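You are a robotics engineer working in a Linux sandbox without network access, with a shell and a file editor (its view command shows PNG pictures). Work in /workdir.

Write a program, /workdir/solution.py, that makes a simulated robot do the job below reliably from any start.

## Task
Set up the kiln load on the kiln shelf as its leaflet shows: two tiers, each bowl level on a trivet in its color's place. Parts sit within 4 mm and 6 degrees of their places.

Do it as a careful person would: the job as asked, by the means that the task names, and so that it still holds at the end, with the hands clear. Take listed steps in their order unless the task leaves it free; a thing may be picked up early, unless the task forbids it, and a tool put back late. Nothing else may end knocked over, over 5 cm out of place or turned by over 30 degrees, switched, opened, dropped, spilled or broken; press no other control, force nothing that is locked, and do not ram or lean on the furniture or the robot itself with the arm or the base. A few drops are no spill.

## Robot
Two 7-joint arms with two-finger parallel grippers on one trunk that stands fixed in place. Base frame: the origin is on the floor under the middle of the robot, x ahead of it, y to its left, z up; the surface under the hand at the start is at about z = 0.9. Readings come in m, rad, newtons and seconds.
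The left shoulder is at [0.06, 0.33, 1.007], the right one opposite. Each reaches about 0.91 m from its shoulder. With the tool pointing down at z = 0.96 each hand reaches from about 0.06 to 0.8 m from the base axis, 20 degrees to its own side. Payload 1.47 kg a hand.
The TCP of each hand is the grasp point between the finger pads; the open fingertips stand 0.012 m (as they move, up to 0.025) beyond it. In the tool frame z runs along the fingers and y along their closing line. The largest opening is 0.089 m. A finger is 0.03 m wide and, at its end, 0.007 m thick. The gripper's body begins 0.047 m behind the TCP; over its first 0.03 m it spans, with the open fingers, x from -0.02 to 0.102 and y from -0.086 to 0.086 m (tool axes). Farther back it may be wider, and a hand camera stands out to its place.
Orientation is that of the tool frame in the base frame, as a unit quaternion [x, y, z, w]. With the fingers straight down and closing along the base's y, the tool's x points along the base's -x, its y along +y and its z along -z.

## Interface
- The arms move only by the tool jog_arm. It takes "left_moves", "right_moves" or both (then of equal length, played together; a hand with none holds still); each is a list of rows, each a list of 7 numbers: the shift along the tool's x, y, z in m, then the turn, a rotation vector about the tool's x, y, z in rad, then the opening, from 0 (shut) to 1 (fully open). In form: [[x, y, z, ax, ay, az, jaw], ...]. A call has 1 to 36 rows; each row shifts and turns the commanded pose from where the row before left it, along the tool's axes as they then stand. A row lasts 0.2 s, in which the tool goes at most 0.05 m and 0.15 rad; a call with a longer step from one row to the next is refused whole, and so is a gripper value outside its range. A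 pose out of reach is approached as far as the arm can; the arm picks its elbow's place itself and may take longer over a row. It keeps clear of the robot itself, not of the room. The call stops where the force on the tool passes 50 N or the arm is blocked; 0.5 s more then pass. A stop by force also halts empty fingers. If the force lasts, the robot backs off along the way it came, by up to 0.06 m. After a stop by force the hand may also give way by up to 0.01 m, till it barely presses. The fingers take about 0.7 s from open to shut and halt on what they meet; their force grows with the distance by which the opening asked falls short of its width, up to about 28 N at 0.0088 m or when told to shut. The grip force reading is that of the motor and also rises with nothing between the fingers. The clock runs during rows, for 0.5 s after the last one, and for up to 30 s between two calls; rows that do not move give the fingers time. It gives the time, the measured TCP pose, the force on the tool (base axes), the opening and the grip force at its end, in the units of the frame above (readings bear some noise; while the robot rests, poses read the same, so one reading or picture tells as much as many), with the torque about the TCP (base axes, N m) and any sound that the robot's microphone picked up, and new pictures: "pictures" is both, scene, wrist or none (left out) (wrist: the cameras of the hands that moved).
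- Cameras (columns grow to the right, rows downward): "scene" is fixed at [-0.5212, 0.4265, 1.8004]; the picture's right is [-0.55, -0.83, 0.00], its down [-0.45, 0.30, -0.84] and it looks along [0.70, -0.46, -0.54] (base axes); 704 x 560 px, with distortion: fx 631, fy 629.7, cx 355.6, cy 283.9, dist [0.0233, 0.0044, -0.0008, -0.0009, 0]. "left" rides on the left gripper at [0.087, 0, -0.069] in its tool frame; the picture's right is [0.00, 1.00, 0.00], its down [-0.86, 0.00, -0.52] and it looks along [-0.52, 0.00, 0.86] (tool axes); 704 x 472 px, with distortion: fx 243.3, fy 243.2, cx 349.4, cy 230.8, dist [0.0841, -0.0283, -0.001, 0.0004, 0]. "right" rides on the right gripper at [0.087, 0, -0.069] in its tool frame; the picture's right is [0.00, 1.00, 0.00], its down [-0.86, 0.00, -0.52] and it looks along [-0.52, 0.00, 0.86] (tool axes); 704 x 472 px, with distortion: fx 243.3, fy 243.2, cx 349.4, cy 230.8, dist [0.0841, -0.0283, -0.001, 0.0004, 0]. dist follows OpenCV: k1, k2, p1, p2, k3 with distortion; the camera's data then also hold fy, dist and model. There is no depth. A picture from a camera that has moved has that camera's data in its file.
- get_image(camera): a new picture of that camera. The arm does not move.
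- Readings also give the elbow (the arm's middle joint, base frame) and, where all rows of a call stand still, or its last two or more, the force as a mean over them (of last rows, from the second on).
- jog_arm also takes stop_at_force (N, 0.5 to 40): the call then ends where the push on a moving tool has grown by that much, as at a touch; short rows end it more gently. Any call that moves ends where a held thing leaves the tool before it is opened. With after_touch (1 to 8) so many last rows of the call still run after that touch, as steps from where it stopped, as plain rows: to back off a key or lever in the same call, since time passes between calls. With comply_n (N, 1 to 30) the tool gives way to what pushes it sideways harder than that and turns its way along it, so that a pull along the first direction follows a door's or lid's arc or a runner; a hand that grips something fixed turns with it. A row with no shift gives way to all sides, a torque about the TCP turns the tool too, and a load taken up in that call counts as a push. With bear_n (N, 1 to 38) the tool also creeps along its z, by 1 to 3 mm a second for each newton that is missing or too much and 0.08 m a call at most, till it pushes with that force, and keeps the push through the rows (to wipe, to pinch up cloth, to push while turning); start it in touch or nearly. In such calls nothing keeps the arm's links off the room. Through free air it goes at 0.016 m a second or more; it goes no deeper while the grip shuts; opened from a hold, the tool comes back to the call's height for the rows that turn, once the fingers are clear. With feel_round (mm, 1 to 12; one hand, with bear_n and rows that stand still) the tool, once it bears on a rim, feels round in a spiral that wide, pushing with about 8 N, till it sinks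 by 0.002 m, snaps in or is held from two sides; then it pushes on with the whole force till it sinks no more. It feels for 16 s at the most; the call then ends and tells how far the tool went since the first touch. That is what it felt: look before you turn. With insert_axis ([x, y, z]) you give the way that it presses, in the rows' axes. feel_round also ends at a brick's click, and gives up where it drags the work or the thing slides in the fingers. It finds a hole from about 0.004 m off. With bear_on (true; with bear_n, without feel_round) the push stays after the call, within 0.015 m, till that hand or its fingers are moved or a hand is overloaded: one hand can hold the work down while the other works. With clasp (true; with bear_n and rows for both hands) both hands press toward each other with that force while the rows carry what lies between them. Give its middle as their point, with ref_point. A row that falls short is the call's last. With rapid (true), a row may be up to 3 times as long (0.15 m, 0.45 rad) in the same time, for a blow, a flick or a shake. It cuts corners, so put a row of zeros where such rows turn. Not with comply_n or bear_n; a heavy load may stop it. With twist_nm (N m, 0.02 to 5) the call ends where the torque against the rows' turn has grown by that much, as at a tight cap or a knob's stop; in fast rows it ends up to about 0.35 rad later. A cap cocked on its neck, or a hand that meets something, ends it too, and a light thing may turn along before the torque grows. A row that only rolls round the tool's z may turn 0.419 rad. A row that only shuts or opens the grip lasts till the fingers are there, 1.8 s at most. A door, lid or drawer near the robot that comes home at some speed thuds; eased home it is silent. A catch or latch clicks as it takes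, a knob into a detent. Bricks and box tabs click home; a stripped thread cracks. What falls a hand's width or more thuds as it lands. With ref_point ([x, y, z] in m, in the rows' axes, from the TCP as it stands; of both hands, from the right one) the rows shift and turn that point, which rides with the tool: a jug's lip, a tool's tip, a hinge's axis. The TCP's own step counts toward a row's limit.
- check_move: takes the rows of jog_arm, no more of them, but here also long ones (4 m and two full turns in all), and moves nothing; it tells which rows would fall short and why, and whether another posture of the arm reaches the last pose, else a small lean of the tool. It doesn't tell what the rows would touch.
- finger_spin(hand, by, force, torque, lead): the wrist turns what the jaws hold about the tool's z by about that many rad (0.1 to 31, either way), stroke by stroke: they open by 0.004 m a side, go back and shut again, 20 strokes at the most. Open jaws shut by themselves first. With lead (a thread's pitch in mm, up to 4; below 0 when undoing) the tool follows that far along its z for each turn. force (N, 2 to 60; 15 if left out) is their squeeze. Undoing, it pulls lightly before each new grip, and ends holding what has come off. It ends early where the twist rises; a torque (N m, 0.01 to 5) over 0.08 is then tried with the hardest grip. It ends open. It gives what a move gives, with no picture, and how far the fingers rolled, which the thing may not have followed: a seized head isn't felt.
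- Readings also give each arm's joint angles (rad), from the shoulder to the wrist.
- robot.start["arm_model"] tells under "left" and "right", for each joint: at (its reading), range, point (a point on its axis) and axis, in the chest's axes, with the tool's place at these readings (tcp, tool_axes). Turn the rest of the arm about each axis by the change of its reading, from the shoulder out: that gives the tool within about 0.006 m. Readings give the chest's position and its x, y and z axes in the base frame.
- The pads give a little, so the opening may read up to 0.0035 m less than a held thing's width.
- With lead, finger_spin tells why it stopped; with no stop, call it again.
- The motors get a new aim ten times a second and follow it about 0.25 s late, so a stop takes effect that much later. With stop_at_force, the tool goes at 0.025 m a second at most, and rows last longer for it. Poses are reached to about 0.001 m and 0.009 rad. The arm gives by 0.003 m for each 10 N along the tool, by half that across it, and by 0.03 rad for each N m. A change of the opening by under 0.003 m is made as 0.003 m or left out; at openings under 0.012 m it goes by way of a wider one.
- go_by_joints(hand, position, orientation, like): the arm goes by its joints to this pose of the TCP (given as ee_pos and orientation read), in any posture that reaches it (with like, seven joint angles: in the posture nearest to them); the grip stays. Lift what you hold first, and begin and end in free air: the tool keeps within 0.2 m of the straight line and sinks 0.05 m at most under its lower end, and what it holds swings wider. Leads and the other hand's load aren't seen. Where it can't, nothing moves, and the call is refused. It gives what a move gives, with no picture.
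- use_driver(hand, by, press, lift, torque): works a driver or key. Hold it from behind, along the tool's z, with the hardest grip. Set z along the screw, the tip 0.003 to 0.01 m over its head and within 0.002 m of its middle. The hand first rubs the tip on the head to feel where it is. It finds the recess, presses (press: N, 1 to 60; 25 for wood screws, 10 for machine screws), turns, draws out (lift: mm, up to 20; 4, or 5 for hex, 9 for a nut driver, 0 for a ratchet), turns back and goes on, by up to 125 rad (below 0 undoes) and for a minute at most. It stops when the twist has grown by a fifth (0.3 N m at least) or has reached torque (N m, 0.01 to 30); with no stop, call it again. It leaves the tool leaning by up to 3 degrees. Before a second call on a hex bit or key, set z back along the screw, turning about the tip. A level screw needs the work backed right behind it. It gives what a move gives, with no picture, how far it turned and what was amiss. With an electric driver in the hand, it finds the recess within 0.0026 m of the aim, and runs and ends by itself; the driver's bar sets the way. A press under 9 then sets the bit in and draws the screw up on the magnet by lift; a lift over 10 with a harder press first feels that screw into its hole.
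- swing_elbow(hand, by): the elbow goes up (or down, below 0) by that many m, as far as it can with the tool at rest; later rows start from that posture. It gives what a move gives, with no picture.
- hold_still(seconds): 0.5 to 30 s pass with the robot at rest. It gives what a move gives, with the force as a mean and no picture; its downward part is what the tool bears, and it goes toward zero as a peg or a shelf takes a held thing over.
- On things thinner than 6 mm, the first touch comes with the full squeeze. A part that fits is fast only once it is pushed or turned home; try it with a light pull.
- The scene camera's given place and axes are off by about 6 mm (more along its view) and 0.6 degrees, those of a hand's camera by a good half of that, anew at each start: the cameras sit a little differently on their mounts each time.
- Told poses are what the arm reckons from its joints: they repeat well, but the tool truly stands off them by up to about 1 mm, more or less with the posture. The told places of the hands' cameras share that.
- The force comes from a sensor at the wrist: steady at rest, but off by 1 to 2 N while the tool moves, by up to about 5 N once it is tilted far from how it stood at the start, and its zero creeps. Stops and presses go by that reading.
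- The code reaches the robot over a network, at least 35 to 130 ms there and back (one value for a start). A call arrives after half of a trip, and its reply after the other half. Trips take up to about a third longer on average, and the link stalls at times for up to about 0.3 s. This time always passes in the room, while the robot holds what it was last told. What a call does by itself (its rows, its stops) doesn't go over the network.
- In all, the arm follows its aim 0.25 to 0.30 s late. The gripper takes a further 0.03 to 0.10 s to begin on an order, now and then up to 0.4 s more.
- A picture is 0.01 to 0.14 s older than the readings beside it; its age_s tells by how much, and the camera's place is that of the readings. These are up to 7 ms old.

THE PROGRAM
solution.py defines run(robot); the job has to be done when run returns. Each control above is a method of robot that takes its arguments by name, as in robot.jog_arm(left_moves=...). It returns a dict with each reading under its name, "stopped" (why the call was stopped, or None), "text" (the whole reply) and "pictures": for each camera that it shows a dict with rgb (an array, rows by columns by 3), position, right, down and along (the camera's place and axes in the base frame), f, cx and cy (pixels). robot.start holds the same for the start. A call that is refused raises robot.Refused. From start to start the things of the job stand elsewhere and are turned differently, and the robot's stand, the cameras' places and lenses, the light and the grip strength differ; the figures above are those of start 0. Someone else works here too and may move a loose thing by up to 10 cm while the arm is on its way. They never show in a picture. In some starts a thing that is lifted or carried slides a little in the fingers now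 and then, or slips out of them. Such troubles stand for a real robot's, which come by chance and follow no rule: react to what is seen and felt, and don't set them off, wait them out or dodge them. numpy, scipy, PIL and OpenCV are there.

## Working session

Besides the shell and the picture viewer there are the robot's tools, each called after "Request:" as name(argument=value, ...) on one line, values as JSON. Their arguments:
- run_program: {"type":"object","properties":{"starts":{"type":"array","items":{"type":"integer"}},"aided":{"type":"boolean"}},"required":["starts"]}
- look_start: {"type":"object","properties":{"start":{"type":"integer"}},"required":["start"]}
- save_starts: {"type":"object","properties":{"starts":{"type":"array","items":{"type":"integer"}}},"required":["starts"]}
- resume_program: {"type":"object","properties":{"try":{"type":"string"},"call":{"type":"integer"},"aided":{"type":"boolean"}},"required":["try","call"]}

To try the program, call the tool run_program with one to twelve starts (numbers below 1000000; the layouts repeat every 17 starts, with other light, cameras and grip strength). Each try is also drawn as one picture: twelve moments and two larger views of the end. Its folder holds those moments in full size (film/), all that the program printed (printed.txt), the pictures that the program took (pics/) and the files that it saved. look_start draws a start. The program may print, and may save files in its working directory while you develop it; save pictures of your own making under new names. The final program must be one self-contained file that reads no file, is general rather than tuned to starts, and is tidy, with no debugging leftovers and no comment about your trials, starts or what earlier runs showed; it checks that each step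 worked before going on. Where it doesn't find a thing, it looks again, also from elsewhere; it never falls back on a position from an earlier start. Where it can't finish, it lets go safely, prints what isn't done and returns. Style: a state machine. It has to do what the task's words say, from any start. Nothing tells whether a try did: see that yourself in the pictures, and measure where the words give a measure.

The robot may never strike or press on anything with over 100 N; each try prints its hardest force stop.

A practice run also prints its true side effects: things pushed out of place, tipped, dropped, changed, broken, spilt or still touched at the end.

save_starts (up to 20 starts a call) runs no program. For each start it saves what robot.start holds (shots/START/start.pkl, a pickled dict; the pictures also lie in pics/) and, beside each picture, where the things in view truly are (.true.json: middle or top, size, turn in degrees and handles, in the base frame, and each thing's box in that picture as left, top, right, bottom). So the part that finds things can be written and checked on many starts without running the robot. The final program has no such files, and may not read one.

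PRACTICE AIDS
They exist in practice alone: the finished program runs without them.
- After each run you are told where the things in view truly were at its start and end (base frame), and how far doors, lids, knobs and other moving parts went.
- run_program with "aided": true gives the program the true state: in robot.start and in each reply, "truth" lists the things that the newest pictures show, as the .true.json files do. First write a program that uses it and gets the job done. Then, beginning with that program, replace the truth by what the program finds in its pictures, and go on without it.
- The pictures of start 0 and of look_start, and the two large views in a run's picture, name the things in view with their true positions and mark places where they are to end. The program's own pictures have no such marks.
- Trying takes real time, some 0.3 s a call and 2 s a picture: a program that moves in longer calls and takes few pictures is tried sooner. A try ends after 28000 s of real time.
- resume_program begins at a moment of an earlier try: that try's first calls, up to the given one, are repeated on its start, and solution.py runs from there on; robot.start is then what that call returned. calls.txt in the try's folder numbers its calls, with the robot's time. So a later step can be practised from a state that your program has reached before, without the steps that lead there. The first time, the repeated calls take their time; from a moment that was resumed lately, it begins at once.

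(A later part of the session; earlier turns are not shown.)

View /workdir/runs/026_start42502/film.png

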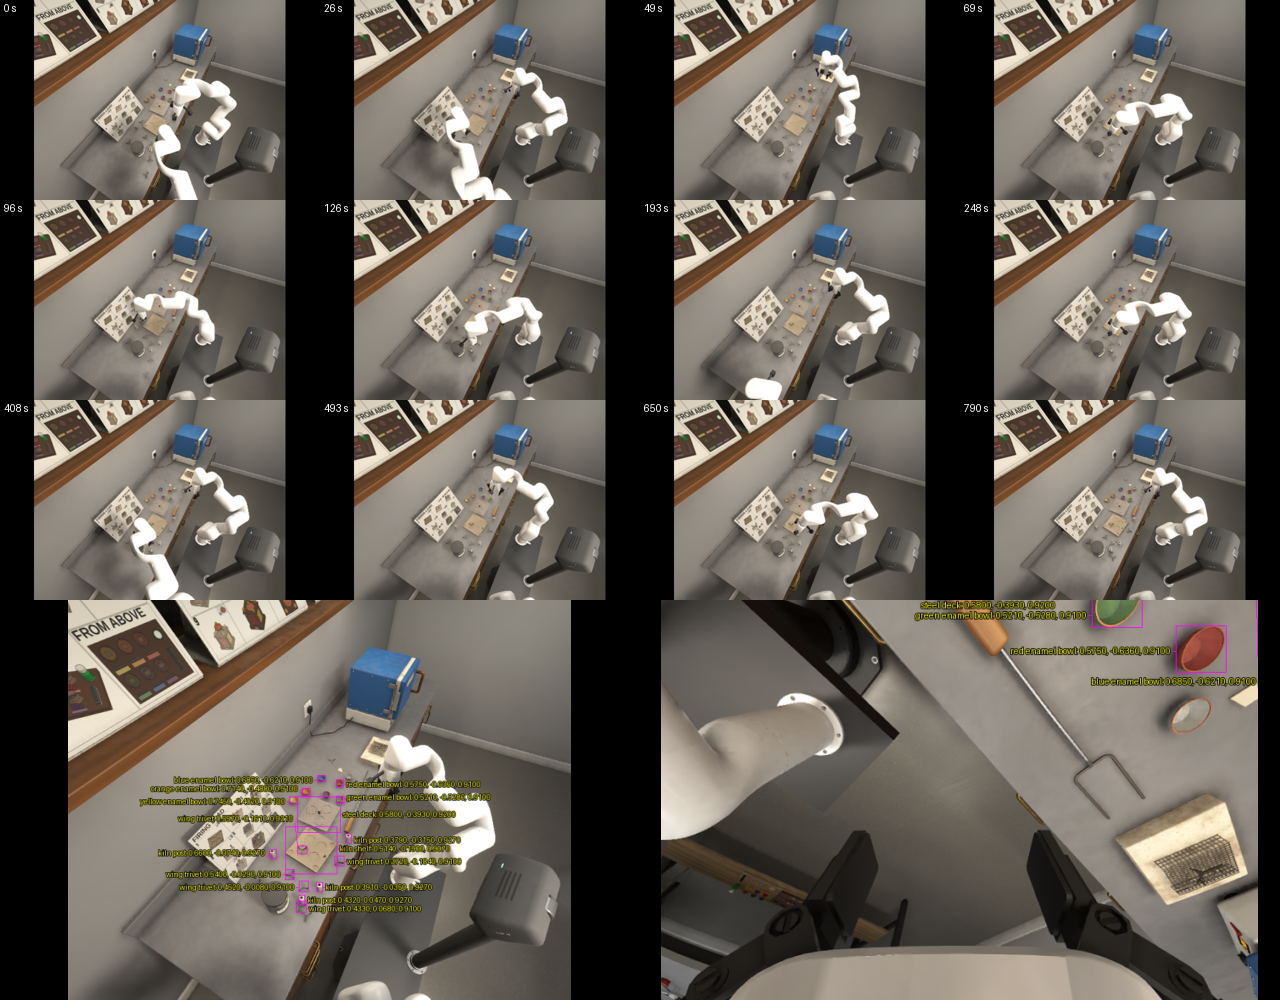

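```bash
cd /workdir && cat src/a_head.py src/d_world.py && sed -n 1,330p src/g_job.py
```

```text
"""Set up a two-tier kiln load on the kiln shelf, as its leaflet shows.

Every thing is found by fitting its outline to the pictures of the hand cameras. A state machine
then fills the leaflet's places in order: it plans a grasp, looks, picks, looks at the part in the
hand, sets it down by touch and checks the result. Lengths are in metres, angles in radians.
"""
from dataclasses import dataclass, field, replace
from enum import Enum, auto
from functools import cached_property, lru_cache
from itertools import islice, product

import cv2
import numpy as np
from numpy.lib.stride_tricks import sliding_window_view
from scipy.ndimage import maximum_filter
from scipy.spatial.transform import Rotation
from scipy.special import ndtr

LOG = open('log.txt', 'w', buffering=1); DROP = 0.0 ; ELB = open('elbow.txt', 'w', buffering=1)  # DEV
MM = 0.001
TURN = 2 * np.pi
THIRD = TURN / 3
ALL_ROUND = np.arange(24) * TURN / 24
THREE_WAYS = np.arange(3) * THIRD
UP = np.array([0.0, 0.0, 1.0])


# ------------------------------------------------------------------------------------------------
# Frames
# ------------------------------------------------------------------------------------------------

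def frame(position=(0, 0, 0), rotation=np.eye(3)):
    pose = np.eye(4)
    pose[:3, :3], pose[:3, 3] = rotation, position
    return pose


def spin(vector):
    return Rotation.from_rotvec(vector).as_matrix()


def level(x=0.0, y=0.0, z=0.0, yaw=0.0):
    cos, sin = np.cos(yaw), np.sin(yaw)
    return frame((x, y, z), [[cos, -sin, 0], [sin, cos, 0], [0, 0, 1]])


def attitude(yaw, lean, twirl=0.0):
    """A rotation that leans the z axis toward yaw, after a twirl about it."""
    return Rotation.from_euler("ZYZ", [yaw, lean, twirl]).as_matrix()


def inverse(pose):
    return frame(-pose[:3, :3].T @ pose[:3, 3], pose[:3, :3].T)


def apply(pose, points):
    return np.asarray(points) @ pose[:3, :3].T + pose[:3, 3]


def raised(pose, height):
    return frame(height * UP) @ pose


def nudged(pose, step, axes=np.eye(3)):
    """The pose, shifted by step[:3] and turned about its origin by step[3:], in the given axes."""
    return frame(pose[:3, 3] + axes @ step[:3], spin(axes @ step[3:]) @ pose[:3, :3])


def heading(pose):
    return np.arctan2(pose[1, 0], pose[0, 0])


def tilt(pose):
    return np.arccos(np.clip(pose[2, 2], -1, 1))


def apart(first, second):
    """The horizontal distance between two poses."""
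    return np.linalg.norm(first[:2, 3] - second[:2, 3])


def wrap(angle, period=TURN):
    return (angle + period / 2) % period - period / 2


def unit(vectors):
    return vectors / (np.linalg.norm(vectors, axis=-1, keepdims=True) + 1e-12)


def span(half, step):
    """Values from -half to half, zero among them."""
    count = int(round(half / step))
    return np.arange(-count, count + 1) * step


# ------------------------------------------------------------------------------------------------
# The leaflet's plan and the things on the counter
# ------------------------------------------------------------------------------------------------

@dataclass(frozen=True, eq=False)
class Place:
    """Where a part belongs, in the frame of the shelf or the deck: x to the back, y to the left."""
    name: str
    kind: str
    base: str
    pose: np.ndarray
    colour: str = None


def leaflet_plan():
    def tier(base, spots, floor):
        trivets = [Place(f"trivet for the {colour} bowl", "trivet", base, level(*spot, floor))
                   for colour, spot in spots.items()]
        bowls = [Place(f"{colour} bowl", "bowl", base, level(*spot, floor + TRIVET_SEAT), colour)
                 for colour, spot in spots.items()]
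        return trivets + bowls

    corners = {"back left": (1, 1), "back right": (1, -1), "front left": (-1, 1), "front right": (-1, -1)}
    pockets = {colour: 33 * MM * np.array(corner)
               for colour, corner in zip(("red", "yellow", "green", "blue"), corners.values())}
    socket = SHELF_HEIGHT - SOCKET_DEPTH
    return (tier("shelf", pockets, SHELF_HEIGHT - POCKET_DEPTH)
            + [Place(f"{name} post", "post", "shelf", level(*72 * MM * np.array(corner), socket))
               for name, corner in corners.items()]
            + [Place("deck", "deck", "shelf", level(z=socket + POST_HEIGHT - PIN_LENGTH))]
            + tier("deck", dict(zip(("orange", "purple", "white"), DECK_RINGS)), DECK_PLATE))


PLAN = leaflet_plan()
COUNTS = {kind: sum(place.kind == kind for place in PLAN) for kind in ("deck", "post", "trivet", "bowl")}
PERIODS = {"trivet": THIRD, "deck": TURN}


def prism(height, length=0.0, width=0.0, radius=0.0, middle=0.0, yaw=0.0, rise=0.0):
    """An upright rounded box: half length and width, and how steeply its top rises along its length."""
    return level(yaw=yaw) @ level(x=middle, z=height), length, width, radius, rise


def prism_round(points):
    centre, (length, width), angle = cv2.minAreaRect(np.float32(points[:, :2] / MM))
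    top = level(*np.multiply(centre, MM), points[:, 2].max(), np.radians(angle))
    return top, length * MM / 2, width * MM / 2, 0, 0


KNOB = cylinder(KNOB_RADIUS, DECK_PLATE, KNOB_TOP)
LEAFLET_HALF_DEPTH = LEAFLET_LENGTH * np.cos(LEAFLET_SLOPE) / 2
SOLIDS = {
    "shelf": [prism(SHELF_HEIGHT, SHELF_HALF, SHELF_HALF)],
    "deck": [prism(DECK_PLATE + 2.5 * MM, DECK_HALF, DECK_HALF), prism(KNOB_TOP, radius=KNOB_RADIUS)],
    "trivet": [prism(TRIVET_HEIGHT, 12 * MM, radius=MM, middle=12 * MM, yaw=k * THIRD) for k in range(3)],
    "bowl": [prism(BOWL_HEIGHT, radius=BOWL_RADIUS)],
    "post": [prism(POST_HEIGHT, radius=POST_RADIUS)],
    "jar": [prism(JAR_HEIGHT + MM, radius=JAR_RADIUS + MM)],
    "leaflet": [prism(LEAFLET_HALF_DEPTH * np.tan(LEAFLET_SLOPE) + 3 * MM, LEAFLET_HALF_DEPTH, LEAFLET_WIDTH / 2,
                      3 * MM, LEAFLET_HALF_DEPTH, rise=np.tan(LEAFLET_SLOPE))]}


@dataclass(eq=False)
class Thing:
    """A thing where it was last seen. misses holds the tool's poses at grasps of it that failed."""
    kind: str
    pose: np.ndarray
    colour: str = None
    place: Place = None
    lost: bool = False
    misses: list = field(default_factory=list)

    @property
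    def middle(self):
        return middle(self.kind, self.pose)

    @property
    def upright(self):
        return tilt(self.pose) < LEANING

    @property
    def stray(self):
        """Whether it is neither in its place nor standing on the counter."""
        return self.place is None and not (self.upright and self.pose[2, 3] < TABLE + 4 * MM)

    def prisms(self):
        if self.upright:
            return [(self.pose @ top, *sizes) for top, *sizes in SOLIDS[self.kind]]
        pieces = np.split(body(self.kind), 3 if self.kind == "trivet" else 1) + [KNOB] * (self.kind == "deck")
        return [prism_round(apply(self.pose, piece)) for piece in pieces]


class Obstacles:
    """Things as prisms that reach down to the counter: what is clear stays clear on the way up."""

    def __init__(self, things, above=0.0, broader=0.0):
        self.rows = np.reshape([(*top[:3, 3], heading(top), *sizes) for thing in things
                                for top, *sizes in thing.prisms()
                                if top[2, 3] > above and sum(sizes[:3]) > broader], (-1, 8))

    def gaps(self, points):
        """How far points lie beside and above each prism near them, and the prisms' steepness."""
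        middle = points[:, :2].mean(0)
        radius = np.linalg.norm(points[:, :2] - middle, axis=1).max() + 0.03
        sizes = np.hypot(self.rows[:, 4], self.rows[:, 5]) + self.rows[:, 6]
        near = np.linalg.norm(self.rows[:, :2] - middle, axis=1) < radius + sizes
        x, y, top, yaw, length, width, rounding, rise = self.rows[near].T
        dx, dy = points[:, :1] - x, points[:, 1:2] - y
        ahead, aside = dx * np.cos(yaw) + dy * np.sin(yaw), dy * np.cos(yaw) - dx * np.sin(yaw)
        beside = np.hypot(np.maximum(np.abs(ahead) - length, 0), np.maximum(np.abs(aside) - width, 0)) - rounding
        return beside, points[:, 2:] - top - rise * np.clip(ahead, -length, length), np.hypot(1, rise)

    def clearance(self, points):
        beside, above, steep = self.gaps(points)
        return np.hypot(np.maximum(beside, 0), np.maximum(above / steep, 0)).min(initial=0.03)

    def lift(self, points, margin):
        """How far points have to rise to be clear by a margin."""
        beside, above, steep = self.gaps(points)
        return (margin * steep - above)[beside < margin].max(initial=0.0)



# ------------------------------------------------------------------------------------------------
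# What is known about the counter
# ------------------------------------------------------------------------------------------------

COUNTER = (0.2, 0.86, -0.82, 0.52)
SURE_RATING = 0.72
SHIFT_ALLOWED, TURN_ALLOWED = 3 * MM, 0.07
# The deck hides the shelf, so they are measured apart and less alike; but its pins hold it in its place.
DECK_SHIFT_ALLOWED = 6 * MM


class World:
    """The things where they were last seen, and the spots of the counter that take a part."""

    def __init__(self):
        self.things, self.spots = [], []

    def all_of(self, kind):
        return [thing for thing in self.things if thing.kind == kind]

    def the(self, kind):
        return self.all_of(kind)[0]

    def parts(self):
        return [thing for thing in self.things if thing.kind in COUNTS]

    def seen(self, but=None):
        return [thing for thing in self.things if thing is not but and not thing.lost]

    def strays(self):
        return [part for part in self.seen() if part.kind in COUNTS and part.stray]

    def missing(self):
        """The things that are lost, but for those that a stray may hide."""
        return [thing for thing in self.things if thing.lost and all(
            np.linalg.norm((stray.middle - thing.middle)[:2]) > 0.035 for stray in self.strays())]

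    def open_places(self):
        filled = [thing.place for thing in self.things]
        return [place for place in PLAN if place not in filled]

    def goal_of(self, place):
        return self.the(place.base).pose @ place.pose

    def shift(self, base, pose):
        """Note a new pose of a thing; what is placed on it goes along."""
        change = pose @ inverse(base.pose)
        base.pose = pose
        for thing in self.things:
            if thing.place and thing.place.base == base.kind:
                self.shift(thing, change @ thing.pose)
        return change

    def fills(self, part, place, share=1.0):
        """Whether a part stands level in a place, within a share of the error that is allowed."""
        off = inverse(self.goal_of(place)) @ part.pose
        turned = abs(wrap(heading(off), PERIODS[part.kind])) if part.kind in PERIODS else 0
        aside = DECK_SHIFT_ALLOWED if part.kind == "deck" else SHIFT_ALLOWED
        return (part.upright and np.hypot(*off[:2, 3]) < share * aside and abs(off[2, 3]) < SHIFT_ALLOWED
                and turned < share * TURN_ALLOWED)

    def over(self, thing):
        """The decks and bowls that lie over a thing."""
        reach = {"deck": 1.3 * DECK_HALF, "bowl": 12 * MM * (thing.kind == "trivet")}
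        return [part for part in self.seen(but=thing) if part.kind in reach
                and part.middle[2] > thing.middle[2] + 4 * MM
                and np.linalg.norm((part.middle - thing.middle)[:2]) < reach[part.kind]]

    def vacate(self, part):
        """Note that a part has to move, and with it all that is placed on it or over it."""
        part.place = None
        for other in self.parts():
            if other.place and (other.place.base == part.kind or other in self.over(part)):
                self.vacate(other)

    def floor_at(self, point, but):
        flat = Obstacles((thing for thing in self.seen(but) if thing.kind not in RESTS), broader=0.03)
        return TABLE + flat.lift(np.array([[*point[:2], TABLE]]), 0)

    def is_free(self, kind, pose):
        """Whether a thing could stand on the counter at a pose without being inside another."""
        return Obstacles(self.seen()).clearance(apply(pose, 0.4 * body(kind))) > 0

    def could_be(self, thing, pose, views):
        """Whether a pose that the pictures suggest for a lost thing is possible."""
        centre, points = middle(thing.kind, pose), apply(pose, body(thing.kind))
        twins = [other for other in self.seen(but=thing) if other.kind == thing.kind]
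        floor, low = self.floor_at(centre, but=thing), points[:, 2].min()
        at_rest = min(abs(tilt(pose) - abs(lean)) for lean in RESTS.get(thing.kind, [0])) < LEANING
        borne = (at_rest and low < floor + 3 * MM) or Obstacles(self.seen(but=thing)).clearance(points) < 3 * MM
        showing = views_of(thing.kind, pose, views)
        colour = "white" if thing.kind == "post" else thing.colour
        return (borne and centre[2] > floor + 3 * MM and low > TABLE - 3 * MM and len(showing) > 1
                and all(np.linalg.norm(twin.middle - centre) > 17 * MM for twin in twins)
                and (colour is None or colour_of(thing.kind, pose, showing) == colour))

    def mask(self, views):
        """Leave out of the pictures what the jar and the deck's knob cover."""
        screens = {"jar": body("jar"), "deck": KNOB}
        for thing, view in product(self.seen(), views):
            if thing.kind in screens:
                view.hide(apply(thing.pose, screens[thing.kind]))

    def note_shelf(self, views, cameras):
        """Find the shelf, and learn from it how the cameras sit."""
        guesses = candidates(PATTERNS["shelf"], views, COUNTER, TABLE, 1)
        showing = views_of("shelf", guesses[0], views, most=len(views)) if guesses else []
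        if not showing:
            return False
        _, pose = refine("shelf", calibrate(guesses[0], showing, cameras), showing)
        pose = calibrate(pose, showing, cameras)
        if rate("shelf", [pose], showing)[0] < LEAST_RATING["shelf"]:
            return False
        counter = np.array(list(product(np.arange(0.36, 0.8, 0.02), np.arange(-0.7, 0.4, 0.02), [TABLE])))
        for camera in cameras:
            camera.grey = np.median(np.vstack([tints(view, counter[view.covers(counter)]) for view in views
                                               if view.camera is camera and view.covers(counter).any()]), 0)
        for view in views:
            view.update()
        self.things.append(Thing("shelf", pose))
        return True

    def note_loose(self, views):
        """Add the things on the counter that are not known yet, and the spots between them."""
        if not self.all_of("leaflet") and (pose := find_leaflet(views)) is not None:
            self.things.append(Thing("leaflet", pose))
        for kind, count in {"jar": 1, **COUNTS}.items():
            if len(self.all_of(kind)) == count:
                continue
            self.mask(views)
            for pose in find(kind, views, COUNTER, TABLE, 2 * count + 2, LEAST_RATING[kind]):
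                colour = colour_of(kind, pose, views_of(kind, pose, views)) if kind == "bowl" else None
                if kind == "bowl" and colour in [thing.colour for thing in self.things]:
                    continue
                if len(self.all_of(kind)) < count and self.is_free(kind, pose):
                    self.things.append(Thing(kind, pose, colour))
                    self.spots += [pose[:3, 3]] * (kind in COUNTS)
        if self.spots:
            low, high = np.min(self.spots, 0) - 0.06, np.max(self.spots, 0) + 0.06
            self.spots += bare_spots(views, (low[0], high[0], low[1], high[1]))

    def review(self, views, spot):
        """Measure the things round a spot anew, and note those that are gone."""
        for thing in sorted(self.seen(), key=lambda thing: thing.pose[2, 3]):
            if thing.kind not in CLOSE_RATING or self.over(thing):
                continue
            showing = views_of(thing.kind, thing.pose, views)
            if len(showing) > 2 and np.linalg.norm((thing.middle - spot)[:2]) < 0.14:
                rating, pose = measure(thing.kind, thing.pose, showing)
                thing.lost = rating < CLOSE_RATING[thing.kind]
                print('   review', thing.kind, thing.colour or '', '%.2f' % rating, fmt(inverse(thing.pose) @ pose), 'off ' + fmt(inverse(self.goal_of(thing.place)) @ pose) if thing.place else '', 'LOST' * int(thing.lost), file=LOG)  # DEV
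                if not thing.lost:
                    self.shift(thing, pose)

    def hints(self, thing, views, area, floor, height, most):
        """Points at a height over a floor where the pictures may show a lost part that has fallen."""
        twins = [other.middle - 0.01 * UP for other in self.seen(but=thing) if other.kind == thing.kind]
        for pattern in FALLEN_PATTERNS[thing.kind]:
            points = (guess[:3, 3] for guess in candidates(pattern, views, area, floor + height, 40))
            yield from islice((point for point in points
                               if band(self.floor_at(point, but=thing) - floor, -4 * MM, 4 * MM + height)
                               and len(views_of(thing.kind, frame(point), views)) > 1
                               and all(np.linalg.norm(twin - point) > 0.015 for twin in twins)), most)

    def sightings(self, thing, views, area):
        """Rounds of ratings and poses for a lost thing: upright, fallen, leaning, and on top of a part."""
        kind, others = thing.kind, self.seen(but=thing)
        floors = [TABLE] + [base.pose[2, 3] + HEIGHTS[base.kind] for base in others
                            if base.kind in ("shelf", "deck") and kind in RESTS]
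        own = [self.goal_of(thing.place)[2, 3]] if thing.place else []
        found = [measure(kind, pose, showing) for floor in floors + own
                 for pose in find(kind, views, area, floor, 8, 0.7 * LEAST_RATING[kind])
                 if (showing := views_of(kind, pose, views))]
        if kind not in RESTS:
            yield found
            return

        def showing(point):
            return views_of(kind, frame(point), views, most=4)

        def leaning_at(points):
            return [find_leaning(kind, point + 11 * MM * UP, showing(point)) for point in points
                    if len(showing(point)) > 1]

        yield found + [find_resting(kind, point, floor, showing(point)) for floor in floors
                       for point in self.hints(thing, views, area, floor, 0, 6)]
        for height in (5 * MM, 18 * MM):
            yield leaning_at(point for floor in floors for point in self.hints(thing, views, area, floor, height, 4)
                             if Obstacles(others).clearance(point[None]) < 0.028)
        tops = [part.middle + 5 * MM * UP for part in others if part.kind in ("bowl", "trivet") and not self.over(part)]
        yield leaning_at(sorted(tops, key=lambda top: np.linalg.norm((top - thing.middle)[:2]))[:4])

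    def guesses(self, thing, views, area):
        """Ratings and possible poses for a lost thing, the best first."""
        possible, penalty = [], 0.0
        for found in self.sightings(thing, views, area):
            for rating, pose in found: print('     hyp', thing.kind, '%.2f' % rating, np.round(middle(thing.kind, pose), 3), 'tilt %.0f' % np.degrees(tilt(pose)), self.could_be(thing, pose, views), file=LOG) if rating > .5 else 0  # DEV
            possible += [(rating - penalty, pose) for rating, pose in found
                         if rating > 0.75 * CLOSE_RATING[thing.kind] and self.could_be(thing, pose, views)]
            if any(rating > SURE_RATING for rating, _ in possible):
                break
            penalty = 0.04
        return sorted(possible, key=lambda each: -each[0])

    def relocate(self, thing, views, spot):
        """Seek a lost thing in pictures from close round a spot."""
        guesses = self.guesses(thing, views, (spot[0] - 0.2, spot[0] + 0.2, spot[1] - 0.2, spot[1] + 0.2))
        if guesses and guesses[0][0] > CLOSE_RATING[thing.kind]:
            _, pose = measure(thing.kind, guesses[0][1], views_of(thing.kind, guesses[0][1], views))
            if thing.kind == "post" and pose[2, 2] < 0:
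                pose = pose @ frame(POST_HEIGHT * UP, attitude(0, np.pi))
            print('   found', thing.kind, thing.colour or '', '%.2f' % guesses[0][0], np.round(middle(thing.kind, pose), 3), 'tilt %.0f' % np.degrees(tilt(pose)), 'from', np.round(thing.middle, 3), file=LOG)  # DEV
            thing.lost = False
            self.shift(thing, pose)

    def free_spots(self, part):
        """The best spots to set a part down, as pairs of cost and point."""
        shape = body("deck") if part.kind == "deck" else np.vstack([circle(r, 0, 12, ANY)[:, :3] for r in (0.01, 0.03)])
        others, shelf = Obstacles(self.seen(but=part)), self.the("shelf").middle
        costs = [(2 * shortfall(others.clearance(spot + shape), 8 * MM, 0.03) + 3 * np.linalg.norm(spot - part.middle)
                  + 4 * np.linalg.norm(spot - shelf), spot) for spot in self.spots]
        best = []
        for cost, spot in sorted(costs, key=lambda each: each[0]):
            if cost < np.inf and len(best) < 20 and all(np.linalg.norm(spot - other) > 0.05 for _, other in best):
                best.append((cost, spot))
        return best


# ------------------------------------------------------------------------------------------------
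# The job
# ------------------------------------------------------------------------------------------------

SURVEY_HEIGHT = 1.12
LEFTWARD, RIGHTWARD = np.pi / 2, -np.pi / 2
# Stops of each hand: x, y, yaw and pitch.
SURVEY_STOPS = {
    "left": [(0.55, 0.30, LEFTWARD, 0), (0.40, 0.37, LEFTWARD, 0), (0.40, 0.17, LEFTWARD, 0),
             (0.40, -0.03, LEFTWARD, 0), (0.46, 0.05, 3.0, -0.35), (0.53, 0.0, RIGHTWARD, 0),
             (0.55, 0.18, RIGHTWARD, 0), (0.55, 0.37, RIGHTWARD, 0), (0.31, 0.13, RIGHTWARD, 0),
             (0.30, 0.33, RIGHTWARD, 0)],
    "right": [(0.48, -0.72, LEFTWARD, 0), (0.54, -0.62, LEFTWARD, 0), (0.58, -0.47, LEFTWARD, 0),
              (0.59, -0.32, LEFTWARD, 0), (0.57, -0.17, LEFTWARD, 0), (0.43, -0.08, 3.3, -0.3),
              (0.46, -0.05, 0, 0.3), (0.38, -0.03, RIGHTWARD, 0), (0.46, -0.20, RIGHTWARD, 0),
              (0.52, -0.37, RIGHTWARD, 0), (0.52, -0.54, RIGHTWARD, 0)]}
SURVEY_OFFSETS = ((0, 0, 0), (-0.06, 0.06, 0), (-0.03, -0.04, -0.03))
# Where to feel for a hole that a part has missed, along and across the fingers' pads.
PROBES = MM * np.array([(0, 0), (1.4, 0), (-1.4, 0), (0.7, 1.2), (-0.7, -1.2), (0.7, -1.2), (-0.7, 1.2),
                        (3, 0), (-3, 0)])
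SEATED = 2 * MM
MOST_TRIES = 16


class State(Enum):
    SURVEY = auto()      # find every thing
    CHOOSE = auto()      # plan the next transfer
    APPROACH = auto()    # stop over the part and look
    GRASP = auto()
    CARRY = auto()       # stop over the goal and look
    SET_DOWN = auto()
    CHECK = auto()       # look at the part from above
    INSPECT = auto()     # look at a spot from all sides
    SEARCH = auto()      # look all over the counter for what is lost
    RECOVER = auto()     # get the hand clear after a move that was stopped
    FINISH = auto()
    END = auto()


class Job:
    def __init__(self, robot):
        self.robot = robot
        self.arms = [Arm(robot, "left"), Arm(robot, "right")]
        self.world = World()
        self.tries = dict.fromkeys(PLAN, 0)
        self.task = None        # the transfer under way
        self.held = None        # the part's pose in the tool frame, while it is held
        self.spot = None        # where to inspect
        self.inspected = False  # whether the load was inspected since a part was last set down
        self.leads = []         # the spots still to inspect for a lost thing
        self.ruled_out = []     # the spots that were inspected for it in vain
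        self.troubles = self.searches = 0

    def run(self):
        state = State.SURVEY
        while state is not State.END:
            try:
                state = getattr(self, state.name.lower())()
            except (Stopped, self.robot.Refused) as trouble:
                print(f"Trouble in {state.name}: {str(trouble).split(';')[0]}")
                self.note(f"STOP {state.name.lower()}: {str(trouble)[:150]}")  # DEV
                self.troubles += 1
                given_up = State.END if state is State.FINISH else State.FINISH
                state = given_up if state is State.FINISH or self.troubles > 3 * MOST_TRIES else State.RECOVER

    def note(self, *what):  # DEV
        print('%5.0f' % max(arm.reply['t'] for arm in self.arms), *what, file=LOG)  # DEV

    def true(self, arm, kind, pose):  # DEV
        ts = [t for t in arm.reply.get('truth') or [] if t['name'].split()[-1] == kind]  # DEV
        if not ts: return ''  # DEV
        t = min(ts, key=lambda t: np.linalg.norm(np.array(t['centre']) - middle(kind, pose)))  # DEV
        y = np.radians(t['yaw'] + 90); p = np.array(t['centre'])  # DEV
        if np.linalg.norm(p - middle(kind, pose)) > .03 or tilt(pose) > .3: return 'T' + str([t['centre'], t['tilt']])  # DEV
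        if kind == 'trivet': p[:2] -= .0063 * np.array([np.cos(y), np.sin(y)])  # DEV
        p[2] = t['foot_top_z'][0]; return 'T<%.1f %.1f %.1f|%.1f t%d>' % (*(MM ** -1 * pose[:3, :3].T @ (p - pose[:3, 3])), np.degrees(wrap(y - heading(pose), PERIODS.get(kind, TURN))), t['tilt'])  # DEV

    # -- moving and looking ----------------------------------------------------------------------

    def way(self, arm, start, end, opening, part=None, held=None):
        """A route for the hand, and for the part that it holds. An empty hand stays above all parts."""
        points = hand_points(opening)
        if part is None:
            return route(arm, start, end, points, Obstacles(self.world.things), POST_HEIGHT)
        points = np.vstack([points, apply(held, body(part.kind))])
        return route(arm, start, end, points, Obstacles(self.world.seen(but=part)), LOW_CLUTTER)

    def go(self, arm, end, opening=None):
        carrying = self.held is not None and self.task.arm is arm
        width = round(max(arm.opening, opening or 0), 3)
        poses = self.way(arm, arm.aim, end, width, *((self.task.part, self.held) if carrying else ()))
        if poses is None:
            raise Stopped("there is no clear way")
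        if carrying and self.task.place and self.tries[self.task.place] == 1 and RNG.random() < DROP * (self.task.part.kind != 'deck'):  # DEV
            rows = arm.rows_to(poses, .03); k = RNG.integers(4, max(5, len(rows) - 1)); rows = rows[:k + 2]  # DEV
            for r in rows[k:]: r[6] = min(1, self.task.jaws.approach / FULL_OPENING + .2)  # DEV
            arm.jog(rows, arm.aim); arm.aim = arm.pose; raise Stopped('forced drop')  # DEV
        arm.fly(poses, opening, pace=0.03 if carrying else 0.045)

    def parking(self, arm, twist):
```

```bash
cd /workdir && sed -n 330,700p src/g_job.py
```

```text
    def parking(self, arm, twist):
        spot = level(0.3, 0.52 * arm.sign, 1.14)
        return frame(spot[:3, 3], pointing(arm.azimuth(spot) + np.pi + twist))

    def park(self, arm):
        pose = self.parking(arm, np.clip(arm.twist(arm.aim), -1.5, 1.5))
        self.go(arm, pose)
        if np.abs(arm.joints[[2, 4]]).max() > 0.25:
            arm.unwind(pose)
        arm.parked = True

    def relax(self):
        """An arm whose joints are winding toward their limits goes to its parking to unwind."""
        for arm in self.arms:
            if abs(arm.joints[2]) > 1.5:
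                self.park(arm)

    def make_room(self, arm):
        for other in self.arms:
            if other is not arm and not other.parked:
                self.park(other)

    def travel(self, arm, end, opening=None):
        """Go clear of everything to a pose; the other arm makes room first."""
        self.make_room(arm)
        self.go(arm, end, opening)

    def pictures_from(self, arm, poses):
        """Pictures from those of the poses that the hand can get to."""
        views = []
        for pose in poses:
            self.make_room(arm)
            way = self.way(arm, arm.aim, pose, FULL_OPENING)
            if way and arm.can_follow(way):
                arm.fly(way, FULL_OPENING)
                views.append(arm.look())
        self.world.mask(views)
        return views

    def tour(self, offset):
        """Pictures of the whole counter from both hands."""
        return [view for arm in self.arms for view in self.pictures_from(
            arm, [frame(np.add((x, y, SURVEY_HEIGHT), offset), pointing(yaw, pitch))
                  for x, y, yaw, pitch in SURVEY_STOPS[arm.side]])]

    def circuit(self, arm, spot):
        """Poses from which the hand's camera sees a spot from four sides, and what they cost."""
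        obstacles, poses, total = Obstacles(self.world.things), [], 0.5 * arm.parked
        inward = unit(np.r_[arm.shoulder[:2] - spot[:2], 0])
        for twist in np.array([2.35, 0.8, -0.8, -2.35]) * np.copysign(1, arm.twist(arm.aim)):
            rotation = pointing(arm.azimuth(frame(spot)) + np.pi + twist)
            position = np.r_[spot[:2], max(1.05, spot[2] + 0.12)] + 0.025 * rotation[:, 0]
            options = [(step / 0.04 + pose_cost(arm, pose, hand_points(FULL_OPENING), obstacles), pose)
                       for step in np.arange(7) * 0.04 for pose in [frame(position + step * inward, rotation)]]
            cost, pose = min(options, key=lambda option: option[0])
            poses += [pose] * int(cost < np.inf)
            total += min(cost, 10)
        return total, poses

    def follow_base(self, place, view):
        """Measure the shelf or deck anew; gives how that moves it, or None where it is not there."""
        base = self.world.the(place.base)
        pose = fit(base.kind, base.pose, [view], (MM, MM, 1e-6, 1e-6, 1e-6, 0.005), reaches=(4, 3, 2, 1.5))
        rating = rate(base.kind, [pose], [view])[0]
        self.note('  base', base.kind, '%.2f' % rating, fmt(inverse(base.pose) @ pose), self.true(self.task.arm, base.kind, pose))  # DEV
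        return self.world.shift(base, pose) if rating > 0.6 * LEAST_RATING[base.kind] else None

    # -- planning --------------------------------------------------------------------------------

    def first_workable(self, options):
        """The cheapest of the transfers that has clear routes and that the robot can reach."""
        for task in sorted(options, key=lambda option: option.cost)[:60]:
            arm, opening = task.arm, task.jaws.approach
            pick, put = task.source @ task.grip, task.goal @ task.grip
            there = self.way(arm, arm.aim, raised(pick, HOVER), opening)
            back = there and self.way(arm, pick, raised(put, HOVER), opening, task.part, inverse(task.grip))
            if not back:
                continue
            self.make_room(arm)
            if arm.can_follow(there + [pick] + back + [put]):
                return task
            if not arm.parked:
                self.park(arm)
                return self.first_workable(options)
        return None

    def to_place(self, parts, place):
        goal = self.world.goal_of(place)
        goals = [(0, like_poses(place.kind, goal, seat=goal))]
        return self.first_workable([task for part in parts
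                                    for task in transfers(self.arms, self.world.things, part, goals, place)])

    def to_counter(self, part):
        """A transfer to a free spot that leaves a part as nearly upright as one grasp can."""
        kind, things, spots = part.kind, self.world.things, self.world.free_spots(part)
        yaws = [heading(part.pose)] if kind == "deck" else ALL_ROUND
        for better, lean in zip((None, *RIGHTING[kind]), RIGHTING[kind]):
            goals = [(cost, [resting(kind, attitude(yaw, lean), *spot[:2], TABLE) for yaw in yaws])
                     for cost, spot in spots]
            if goals and lean and lean in RESTS[kind]:
                goals = sorted(halfway_goals(self.arms, things, part, goals, better), key=lambda goal: goal[0])
            if goals and (task := self.first_workable(list(transfers(self.arms, things, part, goals, None)))):
                return task
        return None

    def plans(self, place, fitting):
        """Transfers that lead to filling a place, the most direct first; None for one that is not possible."""
        strays = self.world.strays()
        wanted = [max(strays, key=lambda part: part.middle[2])] if strays else fitting
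        if len(strays) < 2 and not any(thing.lost for thing in self.world.things):
            yield self.to_place([part for part in wanted if part in fitting], place)
        yield from map(self.to_counter, wanted)
        gaps = {part: Obstacles([part]).clearance(apply(wanted[0].pose, body(wanted[0].kind)))
                for part in self.world.parts() if part is not wanted[0] and not self.world.over(part)}
        yield from (self.to_counter(part) for part in sorted(gaps, key=gaps.get)
                    if gaps[part] < 0.03 and part.kind != "deck")

    # -- states ----------------------------------------------------------------------------------

    def survey(self):
        world, views = self.world, []
        for arm in reversed(self.arms):
            arm.unwind(self.parking(arm, arm.sign * -1.5))
            arm.parked = True
        for offset in SURVEY_OFFSETS:
            views += self.tour(offset)
            if world.things or world.note_shelf(views, [arm.camera for arm in self.arms]):
                world.note_loose(views)
            self.note(len(views), 'views', len(world.spots), 'spots', len(world.things), 'things', [np.round(arm.camera.mount * 1000, 1).tolist() for arm in self.arms])  # DEV
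            if len(world.things) == len(PLAN) + 3:
                break
        return State.CHOOSE if world.things else State.FINISH

    def choose(self):
        world, self.task = self.world, None
        if missing := world.missing():
            return self.doubt(missing[0])
        place = next(iter(world.open_places()), None)
        if (place is None or place.kind == "deck") and not self.inspected:
            self.spot, self.inspected = world.the("shelf" if place else "deck").middle, True
            return State.INSPECT
        if place is None or self.tries[place] == MOST_TRIES:
            return State.FINISH
        self.tries[place] += 1
        fitting = [part for part in world.all_of(place.kind) if part.place is None and part.colour == place.colour]
        if not fitting:
            return State.SEARCH
        self.relax()
        self.task = next(filter(None, self.plans(place, fitting)), None)
        if self.task is None:
            print(f"There is no way to bring the {place.name} to its place.")
            return State.FINISH
        t = self.task; pitch = lambda T: np.arcsin((T[:3, 2] @ [np.cos(tool_yaw(T)), np.sin(tool_yaw(T)), 0]))  # DEV
        self.note(place.name if t.place else 'ASIDE %s %s tilt %.0f>%.0f' % (t.part.kind, np.round(t.goal[:2, 3], 2), np.degrees(tilt(t.source)), np.degrees(tilt(t.goal))), t.arm.side, 'cost %.1f' % t.cost, np.round(t.source[:2, 3], 3), 'pitch %.2f %.2f' % (pitch(t.source @ t.grip), pitch(t.goal @ t.grip)))  # DEV
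        return State.APPROACH

    def doubt(self, thing):
        """A thing is not where it should be: look round there."""
        thing.lost, self.spot = True, thing.middle
        return State.INSPECT

    def approach(self):
        task, part = self.task, self.task.part
        self.travel(task.arm, raised(task.source @ task.grip, HOVER), task.jaws.approach)
        view = task.arm.look()
        rating, pose = sight(part.kind, task.source, [view])
        self.note('  hover %.2f' % rating, fmt(inverse(task.source) @ pose), self.true(task.arm, part.kind, pose))  # DEV
        if (rating < 0.8 * LEAST_RATING[part.kind] or apart(pose, task.source) > 5 * MM
                or (part.colour and colour_of(part.kind, pose, [view]) not in (part.colour, None))):
            part.misses.append(task.source @ task.grip)
            return self.doubt(part)
        part.pose = task.source = pose
        return State.GRASP

    def grasp(self):
        """Go down by feel, shut the fingers and note how the part lies between them."""
        task, arm, kind = self.task, self.task.arm, self.task.part.kind
        tool = task.source @ task.grip
        self.world.vacate(task.part)
        task.part.misses.append(tool)
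        arm.move([arm.true_to(raised(tool, HOVER - 8 * MM))])
        if arm.feel(arm.true_to(tool), force=6, pace=5 * MM) and arm.pose[2, 3] > tool[2, 3] + 2 * MM:
            raise Stopped("the fingers met something")
        arm.grip(0.0)
        if not band(arm.opening, task.jaws.least, task.jaws.most):
            raise Stopped(f"the fingers shut to {arm.opening / MM:.1f} mm")
        task.part.misses.clear()
        if kind == "bowl":
            # The fingers hide its sides, but they have also centred it.
            self.held = inverse(arm.pose) @ task.source
            self.held[1, 3] = inverse(task.grip)[1, 3]
            view = arm.look()  # DEV
        else:
            view = arm.look()
            self.held = inverse(arm.pose) @ fit(kind, task.source, [view], ON_SUPPORT, reaches=(5, 3, 2, 1))
        self.note('  shut %.1f' % (arm.opening / MM), '%.2f' % rate(kind, [arm.pose @ self.held], [view])[0], fmt(task.grip @ self.held), self.true(arm, kind, arm.pose @ self.held))  # DEV
        return State.CARRY

    def note_slide(self, view):
        """Make sure that the part is still in the hand, and note where."""
        kind = self.task.part.kind
        if not self.holding():
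            raise Stopped(f"the {kind} has slipped out")
        before = view.tool @ self.held  # DEV
        self.held = inverse(view.tool) @ sight_held(kind, view.tool @ self.held, view)
        self.note('  held %.1f' % (self.task.arm.opening / MM), '%.2f' % rate(kind, [view.tool @ self.held], [view])[0], fmt(inverse(before) @ view.tool @ self.held), self.true(self.task.arm, kind, view.tool @ self.held))  # DEV

    def holding(self):
        return self.held is not None and band(self.task.arm.opening, self.task.jaws.least, self.task.jaws.most)

    def carry(self):
        """Bring the part over its goal, then measure both the goal and the part in the hand."""
        task, arm, kind = self.task, self.task.arm, self.task.part.kind
        self.travel(arm, raised(task.goal @ inverse(self.held), 0.025))
        view = arm.look()
        self.note_slide(view)
        if task.place and kind != "deck":
            change = self.follow_base(task.place, view)
            if change is None:
                self.world.the(task.place.base).lost = True
                raise Stopped(f"the {task.place.base} is not where it was")
            task.goal = change @ task.goal
        return State.SET_DOWN

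    def lower(self, probe):
        """Lower the part, a little beside its goal, till it touches; tells how high over the goal it is then."""
        task, arm = self.task, self.task.arm
        tool = task.goal @ inverse(self.held)
        tool[:2, 3] += level(yaw=tool_yaw(tool))[:2, :2] @ probe
        if probe.any():
            arm.move([raised(arm.aim, 4 * MM)])
        for height in (0.012, 0.012) if probe.any() else (0.02, 0.012):
            arm.move([arm.true_to(raised(tool, height))], pace=0.01)
        for height in (6 * MM, -10 * MM):
            if arm.feel(arm.true_to(raised(tool, height)), force=3, pace=0.8 * MM):
                break
        self.note('  touch', fmt(inverse(task.goal) @ arm.pose @ self.held), arm.reply[arm.side + '_wrist_force'], self.true(arm, task.part.kind, task.goal))  # DEV
        if arm.pose[2, 3] > tool[2, 3] + SEATED or not self.holding():
            self.note_slide(arm.look())
        return (arm.pose @ self.held)[2, 3] - task.goal[2, 3]

    def set_down(self):
        """Lower the part by touch and let go. A post or the deck first has to sink home."""
        task, kind = self.task, self.task.part.kind
        if task.place and kind in ("post", "deck"):
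            if not any(abs(self.lower(probe)) < SEATED for probe in PROBES):
                raise Stopped(f"the {kind} does not sink home")
            as_planned = True
        else:
            as_planned = -SEATED < self.lower(PROBES[0]) < 3 * SEATED
        self.let_go()
        if task.place and as_planned:
            return State.CHECK
        task.part.place, self.spot = task.place, task.part.middle
        return State.INSPECT

    def let_go(self):
        task, arm = self.task, self.task.arm
        task.part.pose, self.held, self.inspected = task.goal, None, False
        arm.grip(task.jaws.release)
        arm.move([raised(arm.aim, HOVER)], pace=0.015)

    def check(self):
        task, part = self.task, self.task.part
        view = task.arm.look()
        if part.kind != "deck" and (change := self.follow_base(task.place, view)) is not None:
            task.goal = change @ task.goal
        rating, part.pose = sight(part.kind, task.goal, [view])
        self.note('  check %.2f' % rating, fmt(inverse(task.goal) @ part.pose), self.true(task.arm, part.kind, part.pose))  # DEV
        part.place, self.spot = task.place, part.middle
        # A trivet has little room before a wing rests on the rim of its place.
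        share = 0.55 if part.kind == "trivet" else 0.8
        good = rating > 0.9 * LEAST_RATING[part.kind] and self.world.fills(part, task.place, share)
        return State.CHOOSE if good else State.INSPECT

    def inspect(self):
        world, spot, self.task = self.world, self.spot, None
        self.relax()
        (_, poses), arm = min(((self.circuit(arm, spot), arm) for arm in self.arms), key=lambda each: each[0][0])
        views = self.pictures_from(arm, poses)
        self.note('INSPECT', np.round(spot, 3), arm.side, len(views))  # DEV
        for t in world.things:  # DEV
            if t.lost: self.note('  truth', [(x['name'].split()[-1], x['centre'], x['tilt']) for x in arm.reply.get('truth') or [] if x['name'].split()[-1] == t.kind and np.linalg.norm(np.array(x['centre']) - t.middle) < .16])  # DEV
        import pickle; pickle.dump((world.things, spot, [a.camera.__dict__ for a in self.arms], [(v.told, v.tool, v.opening, v.focal, v.centre, v.dist, np.uint8(v.rgb)) for v in views], arm.side), open('insp%03d.pkl' % arm.reply['t'], 'wb')) if any(t.lost for t in world.things) and 0 else 0  # DEV
        sought = world.missing()
        world.review(views, spot)
        for thing in dict.fromkeys(sought + world.things):
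            if thing in world.missing():
                world.relocate(thing, views, spot)
        if world.missing():
            self.ruled_out.append(spot)
            return State.SEARCH
        self.searches, self.leads, self.ruled_out = 0, [], []
        for part in world.parts():
            if part.place and not world.fills(part, part.place):
                self.note('  VACATE', part.place.name)  # DEV
                world.vacate(part)
        return State.CHOOSE

    def search(self):
        world = self.world
        if self.leads:
            self.spot = self.leads.pop(0)
            return State.INSPECT
        if self.searches == len(SURVEY_OFFSETS):
            print("A thing that the job needs is not to be found.")
            return State.FINISH
        views = self.tour(SURVEY_OFFSETS[self.searches])
        self.searches += 1
        self.note('SEARCH')  # DEV
        lost = next(iter(world.missing()), None)
        if lost is None:
            world.note_loose(views)
            return State.CHOOSE
        for _, pose in world.guesses(lost, views, COUNTER):
            spot = middle(lost.kind, pose)
            new = all(np.linalg.norm(spot - other) > 0.04 for other in self.ruled_out + self.leads)
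            if new and len(self.leads) < 2:
                self.leads.append(spot)
        return State.SEARCH

    def recover(self):
        """Take a part that is still held back to where it was; else get the hand clear and look round."""
        task = self.task
        if task is None:
            for arm in self.arms:
                if not arm.parked:
                    arm.move([raised(arm.aim, 0.02)])
                    self.park(arm)
            return State.CHOOSE if self.world.things else State.SURVEY
        arm, part = task.arm, task.part
        self.note('  recover', np.round(arm.pose[:3, 3], 3), arm.opening)  # DEV
        if self.holding():
            task.setbacks += 1
            task.goal, task.place = task.source, None
            return State.CARRY if task.setbacks < 5 else State.FINISH
        if self.held is not None:
            x, y, _ = middle(part.kind, arm.pose @ self.held)
            part.pose = level(x, y, self.world.floor_at((x, y), but=part), heading(part.pose))
        self.task = self.held = None
        part.lost, self.spot = True, part.middle
        arm.grip(task.jaws.approach)
        arm.move([raised(arm.aim, HOVER)], pace=0.015)
        return State.INSPECT

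    def finish(self):
        """Set down what is held, get the hands clear and tell what is left."""
        left = [place.name for place in self.world.open_places()]
        print("Not done: " + ", ".join(left) if left else "The kiln load is set up.")
        if self.holding():
            arm = self.task.arm
            drop = lowest(self.task.part.kind, arm.pose @ self.held) - TABLE + 5 * MM
            arm.feel(raised(arm.aim, -drop), force=3, pace=2 * MM)
            self.let_go()
        for arm in self.arms:
            if not arm.parked:
                self.park(arm)
        return State.END


def fmt(T):  # DEV
    return '[%.1f %.1f %.1f|%.1f %.1f %.1f]' % (*(T[:3, 3] / MM), *np.degrees(Rotation.from_matrix(T[:3, :3]).as_rotvec()))  # DEV


def run(robot):
    global RNG; RNG = np.random.default_rng(int(np.sum(robot.start['pictures']['left']['rgb'][::7, ::7], dtype=int)) + int(DROP * 1000))  # DEV
    Job(robot).run()
```

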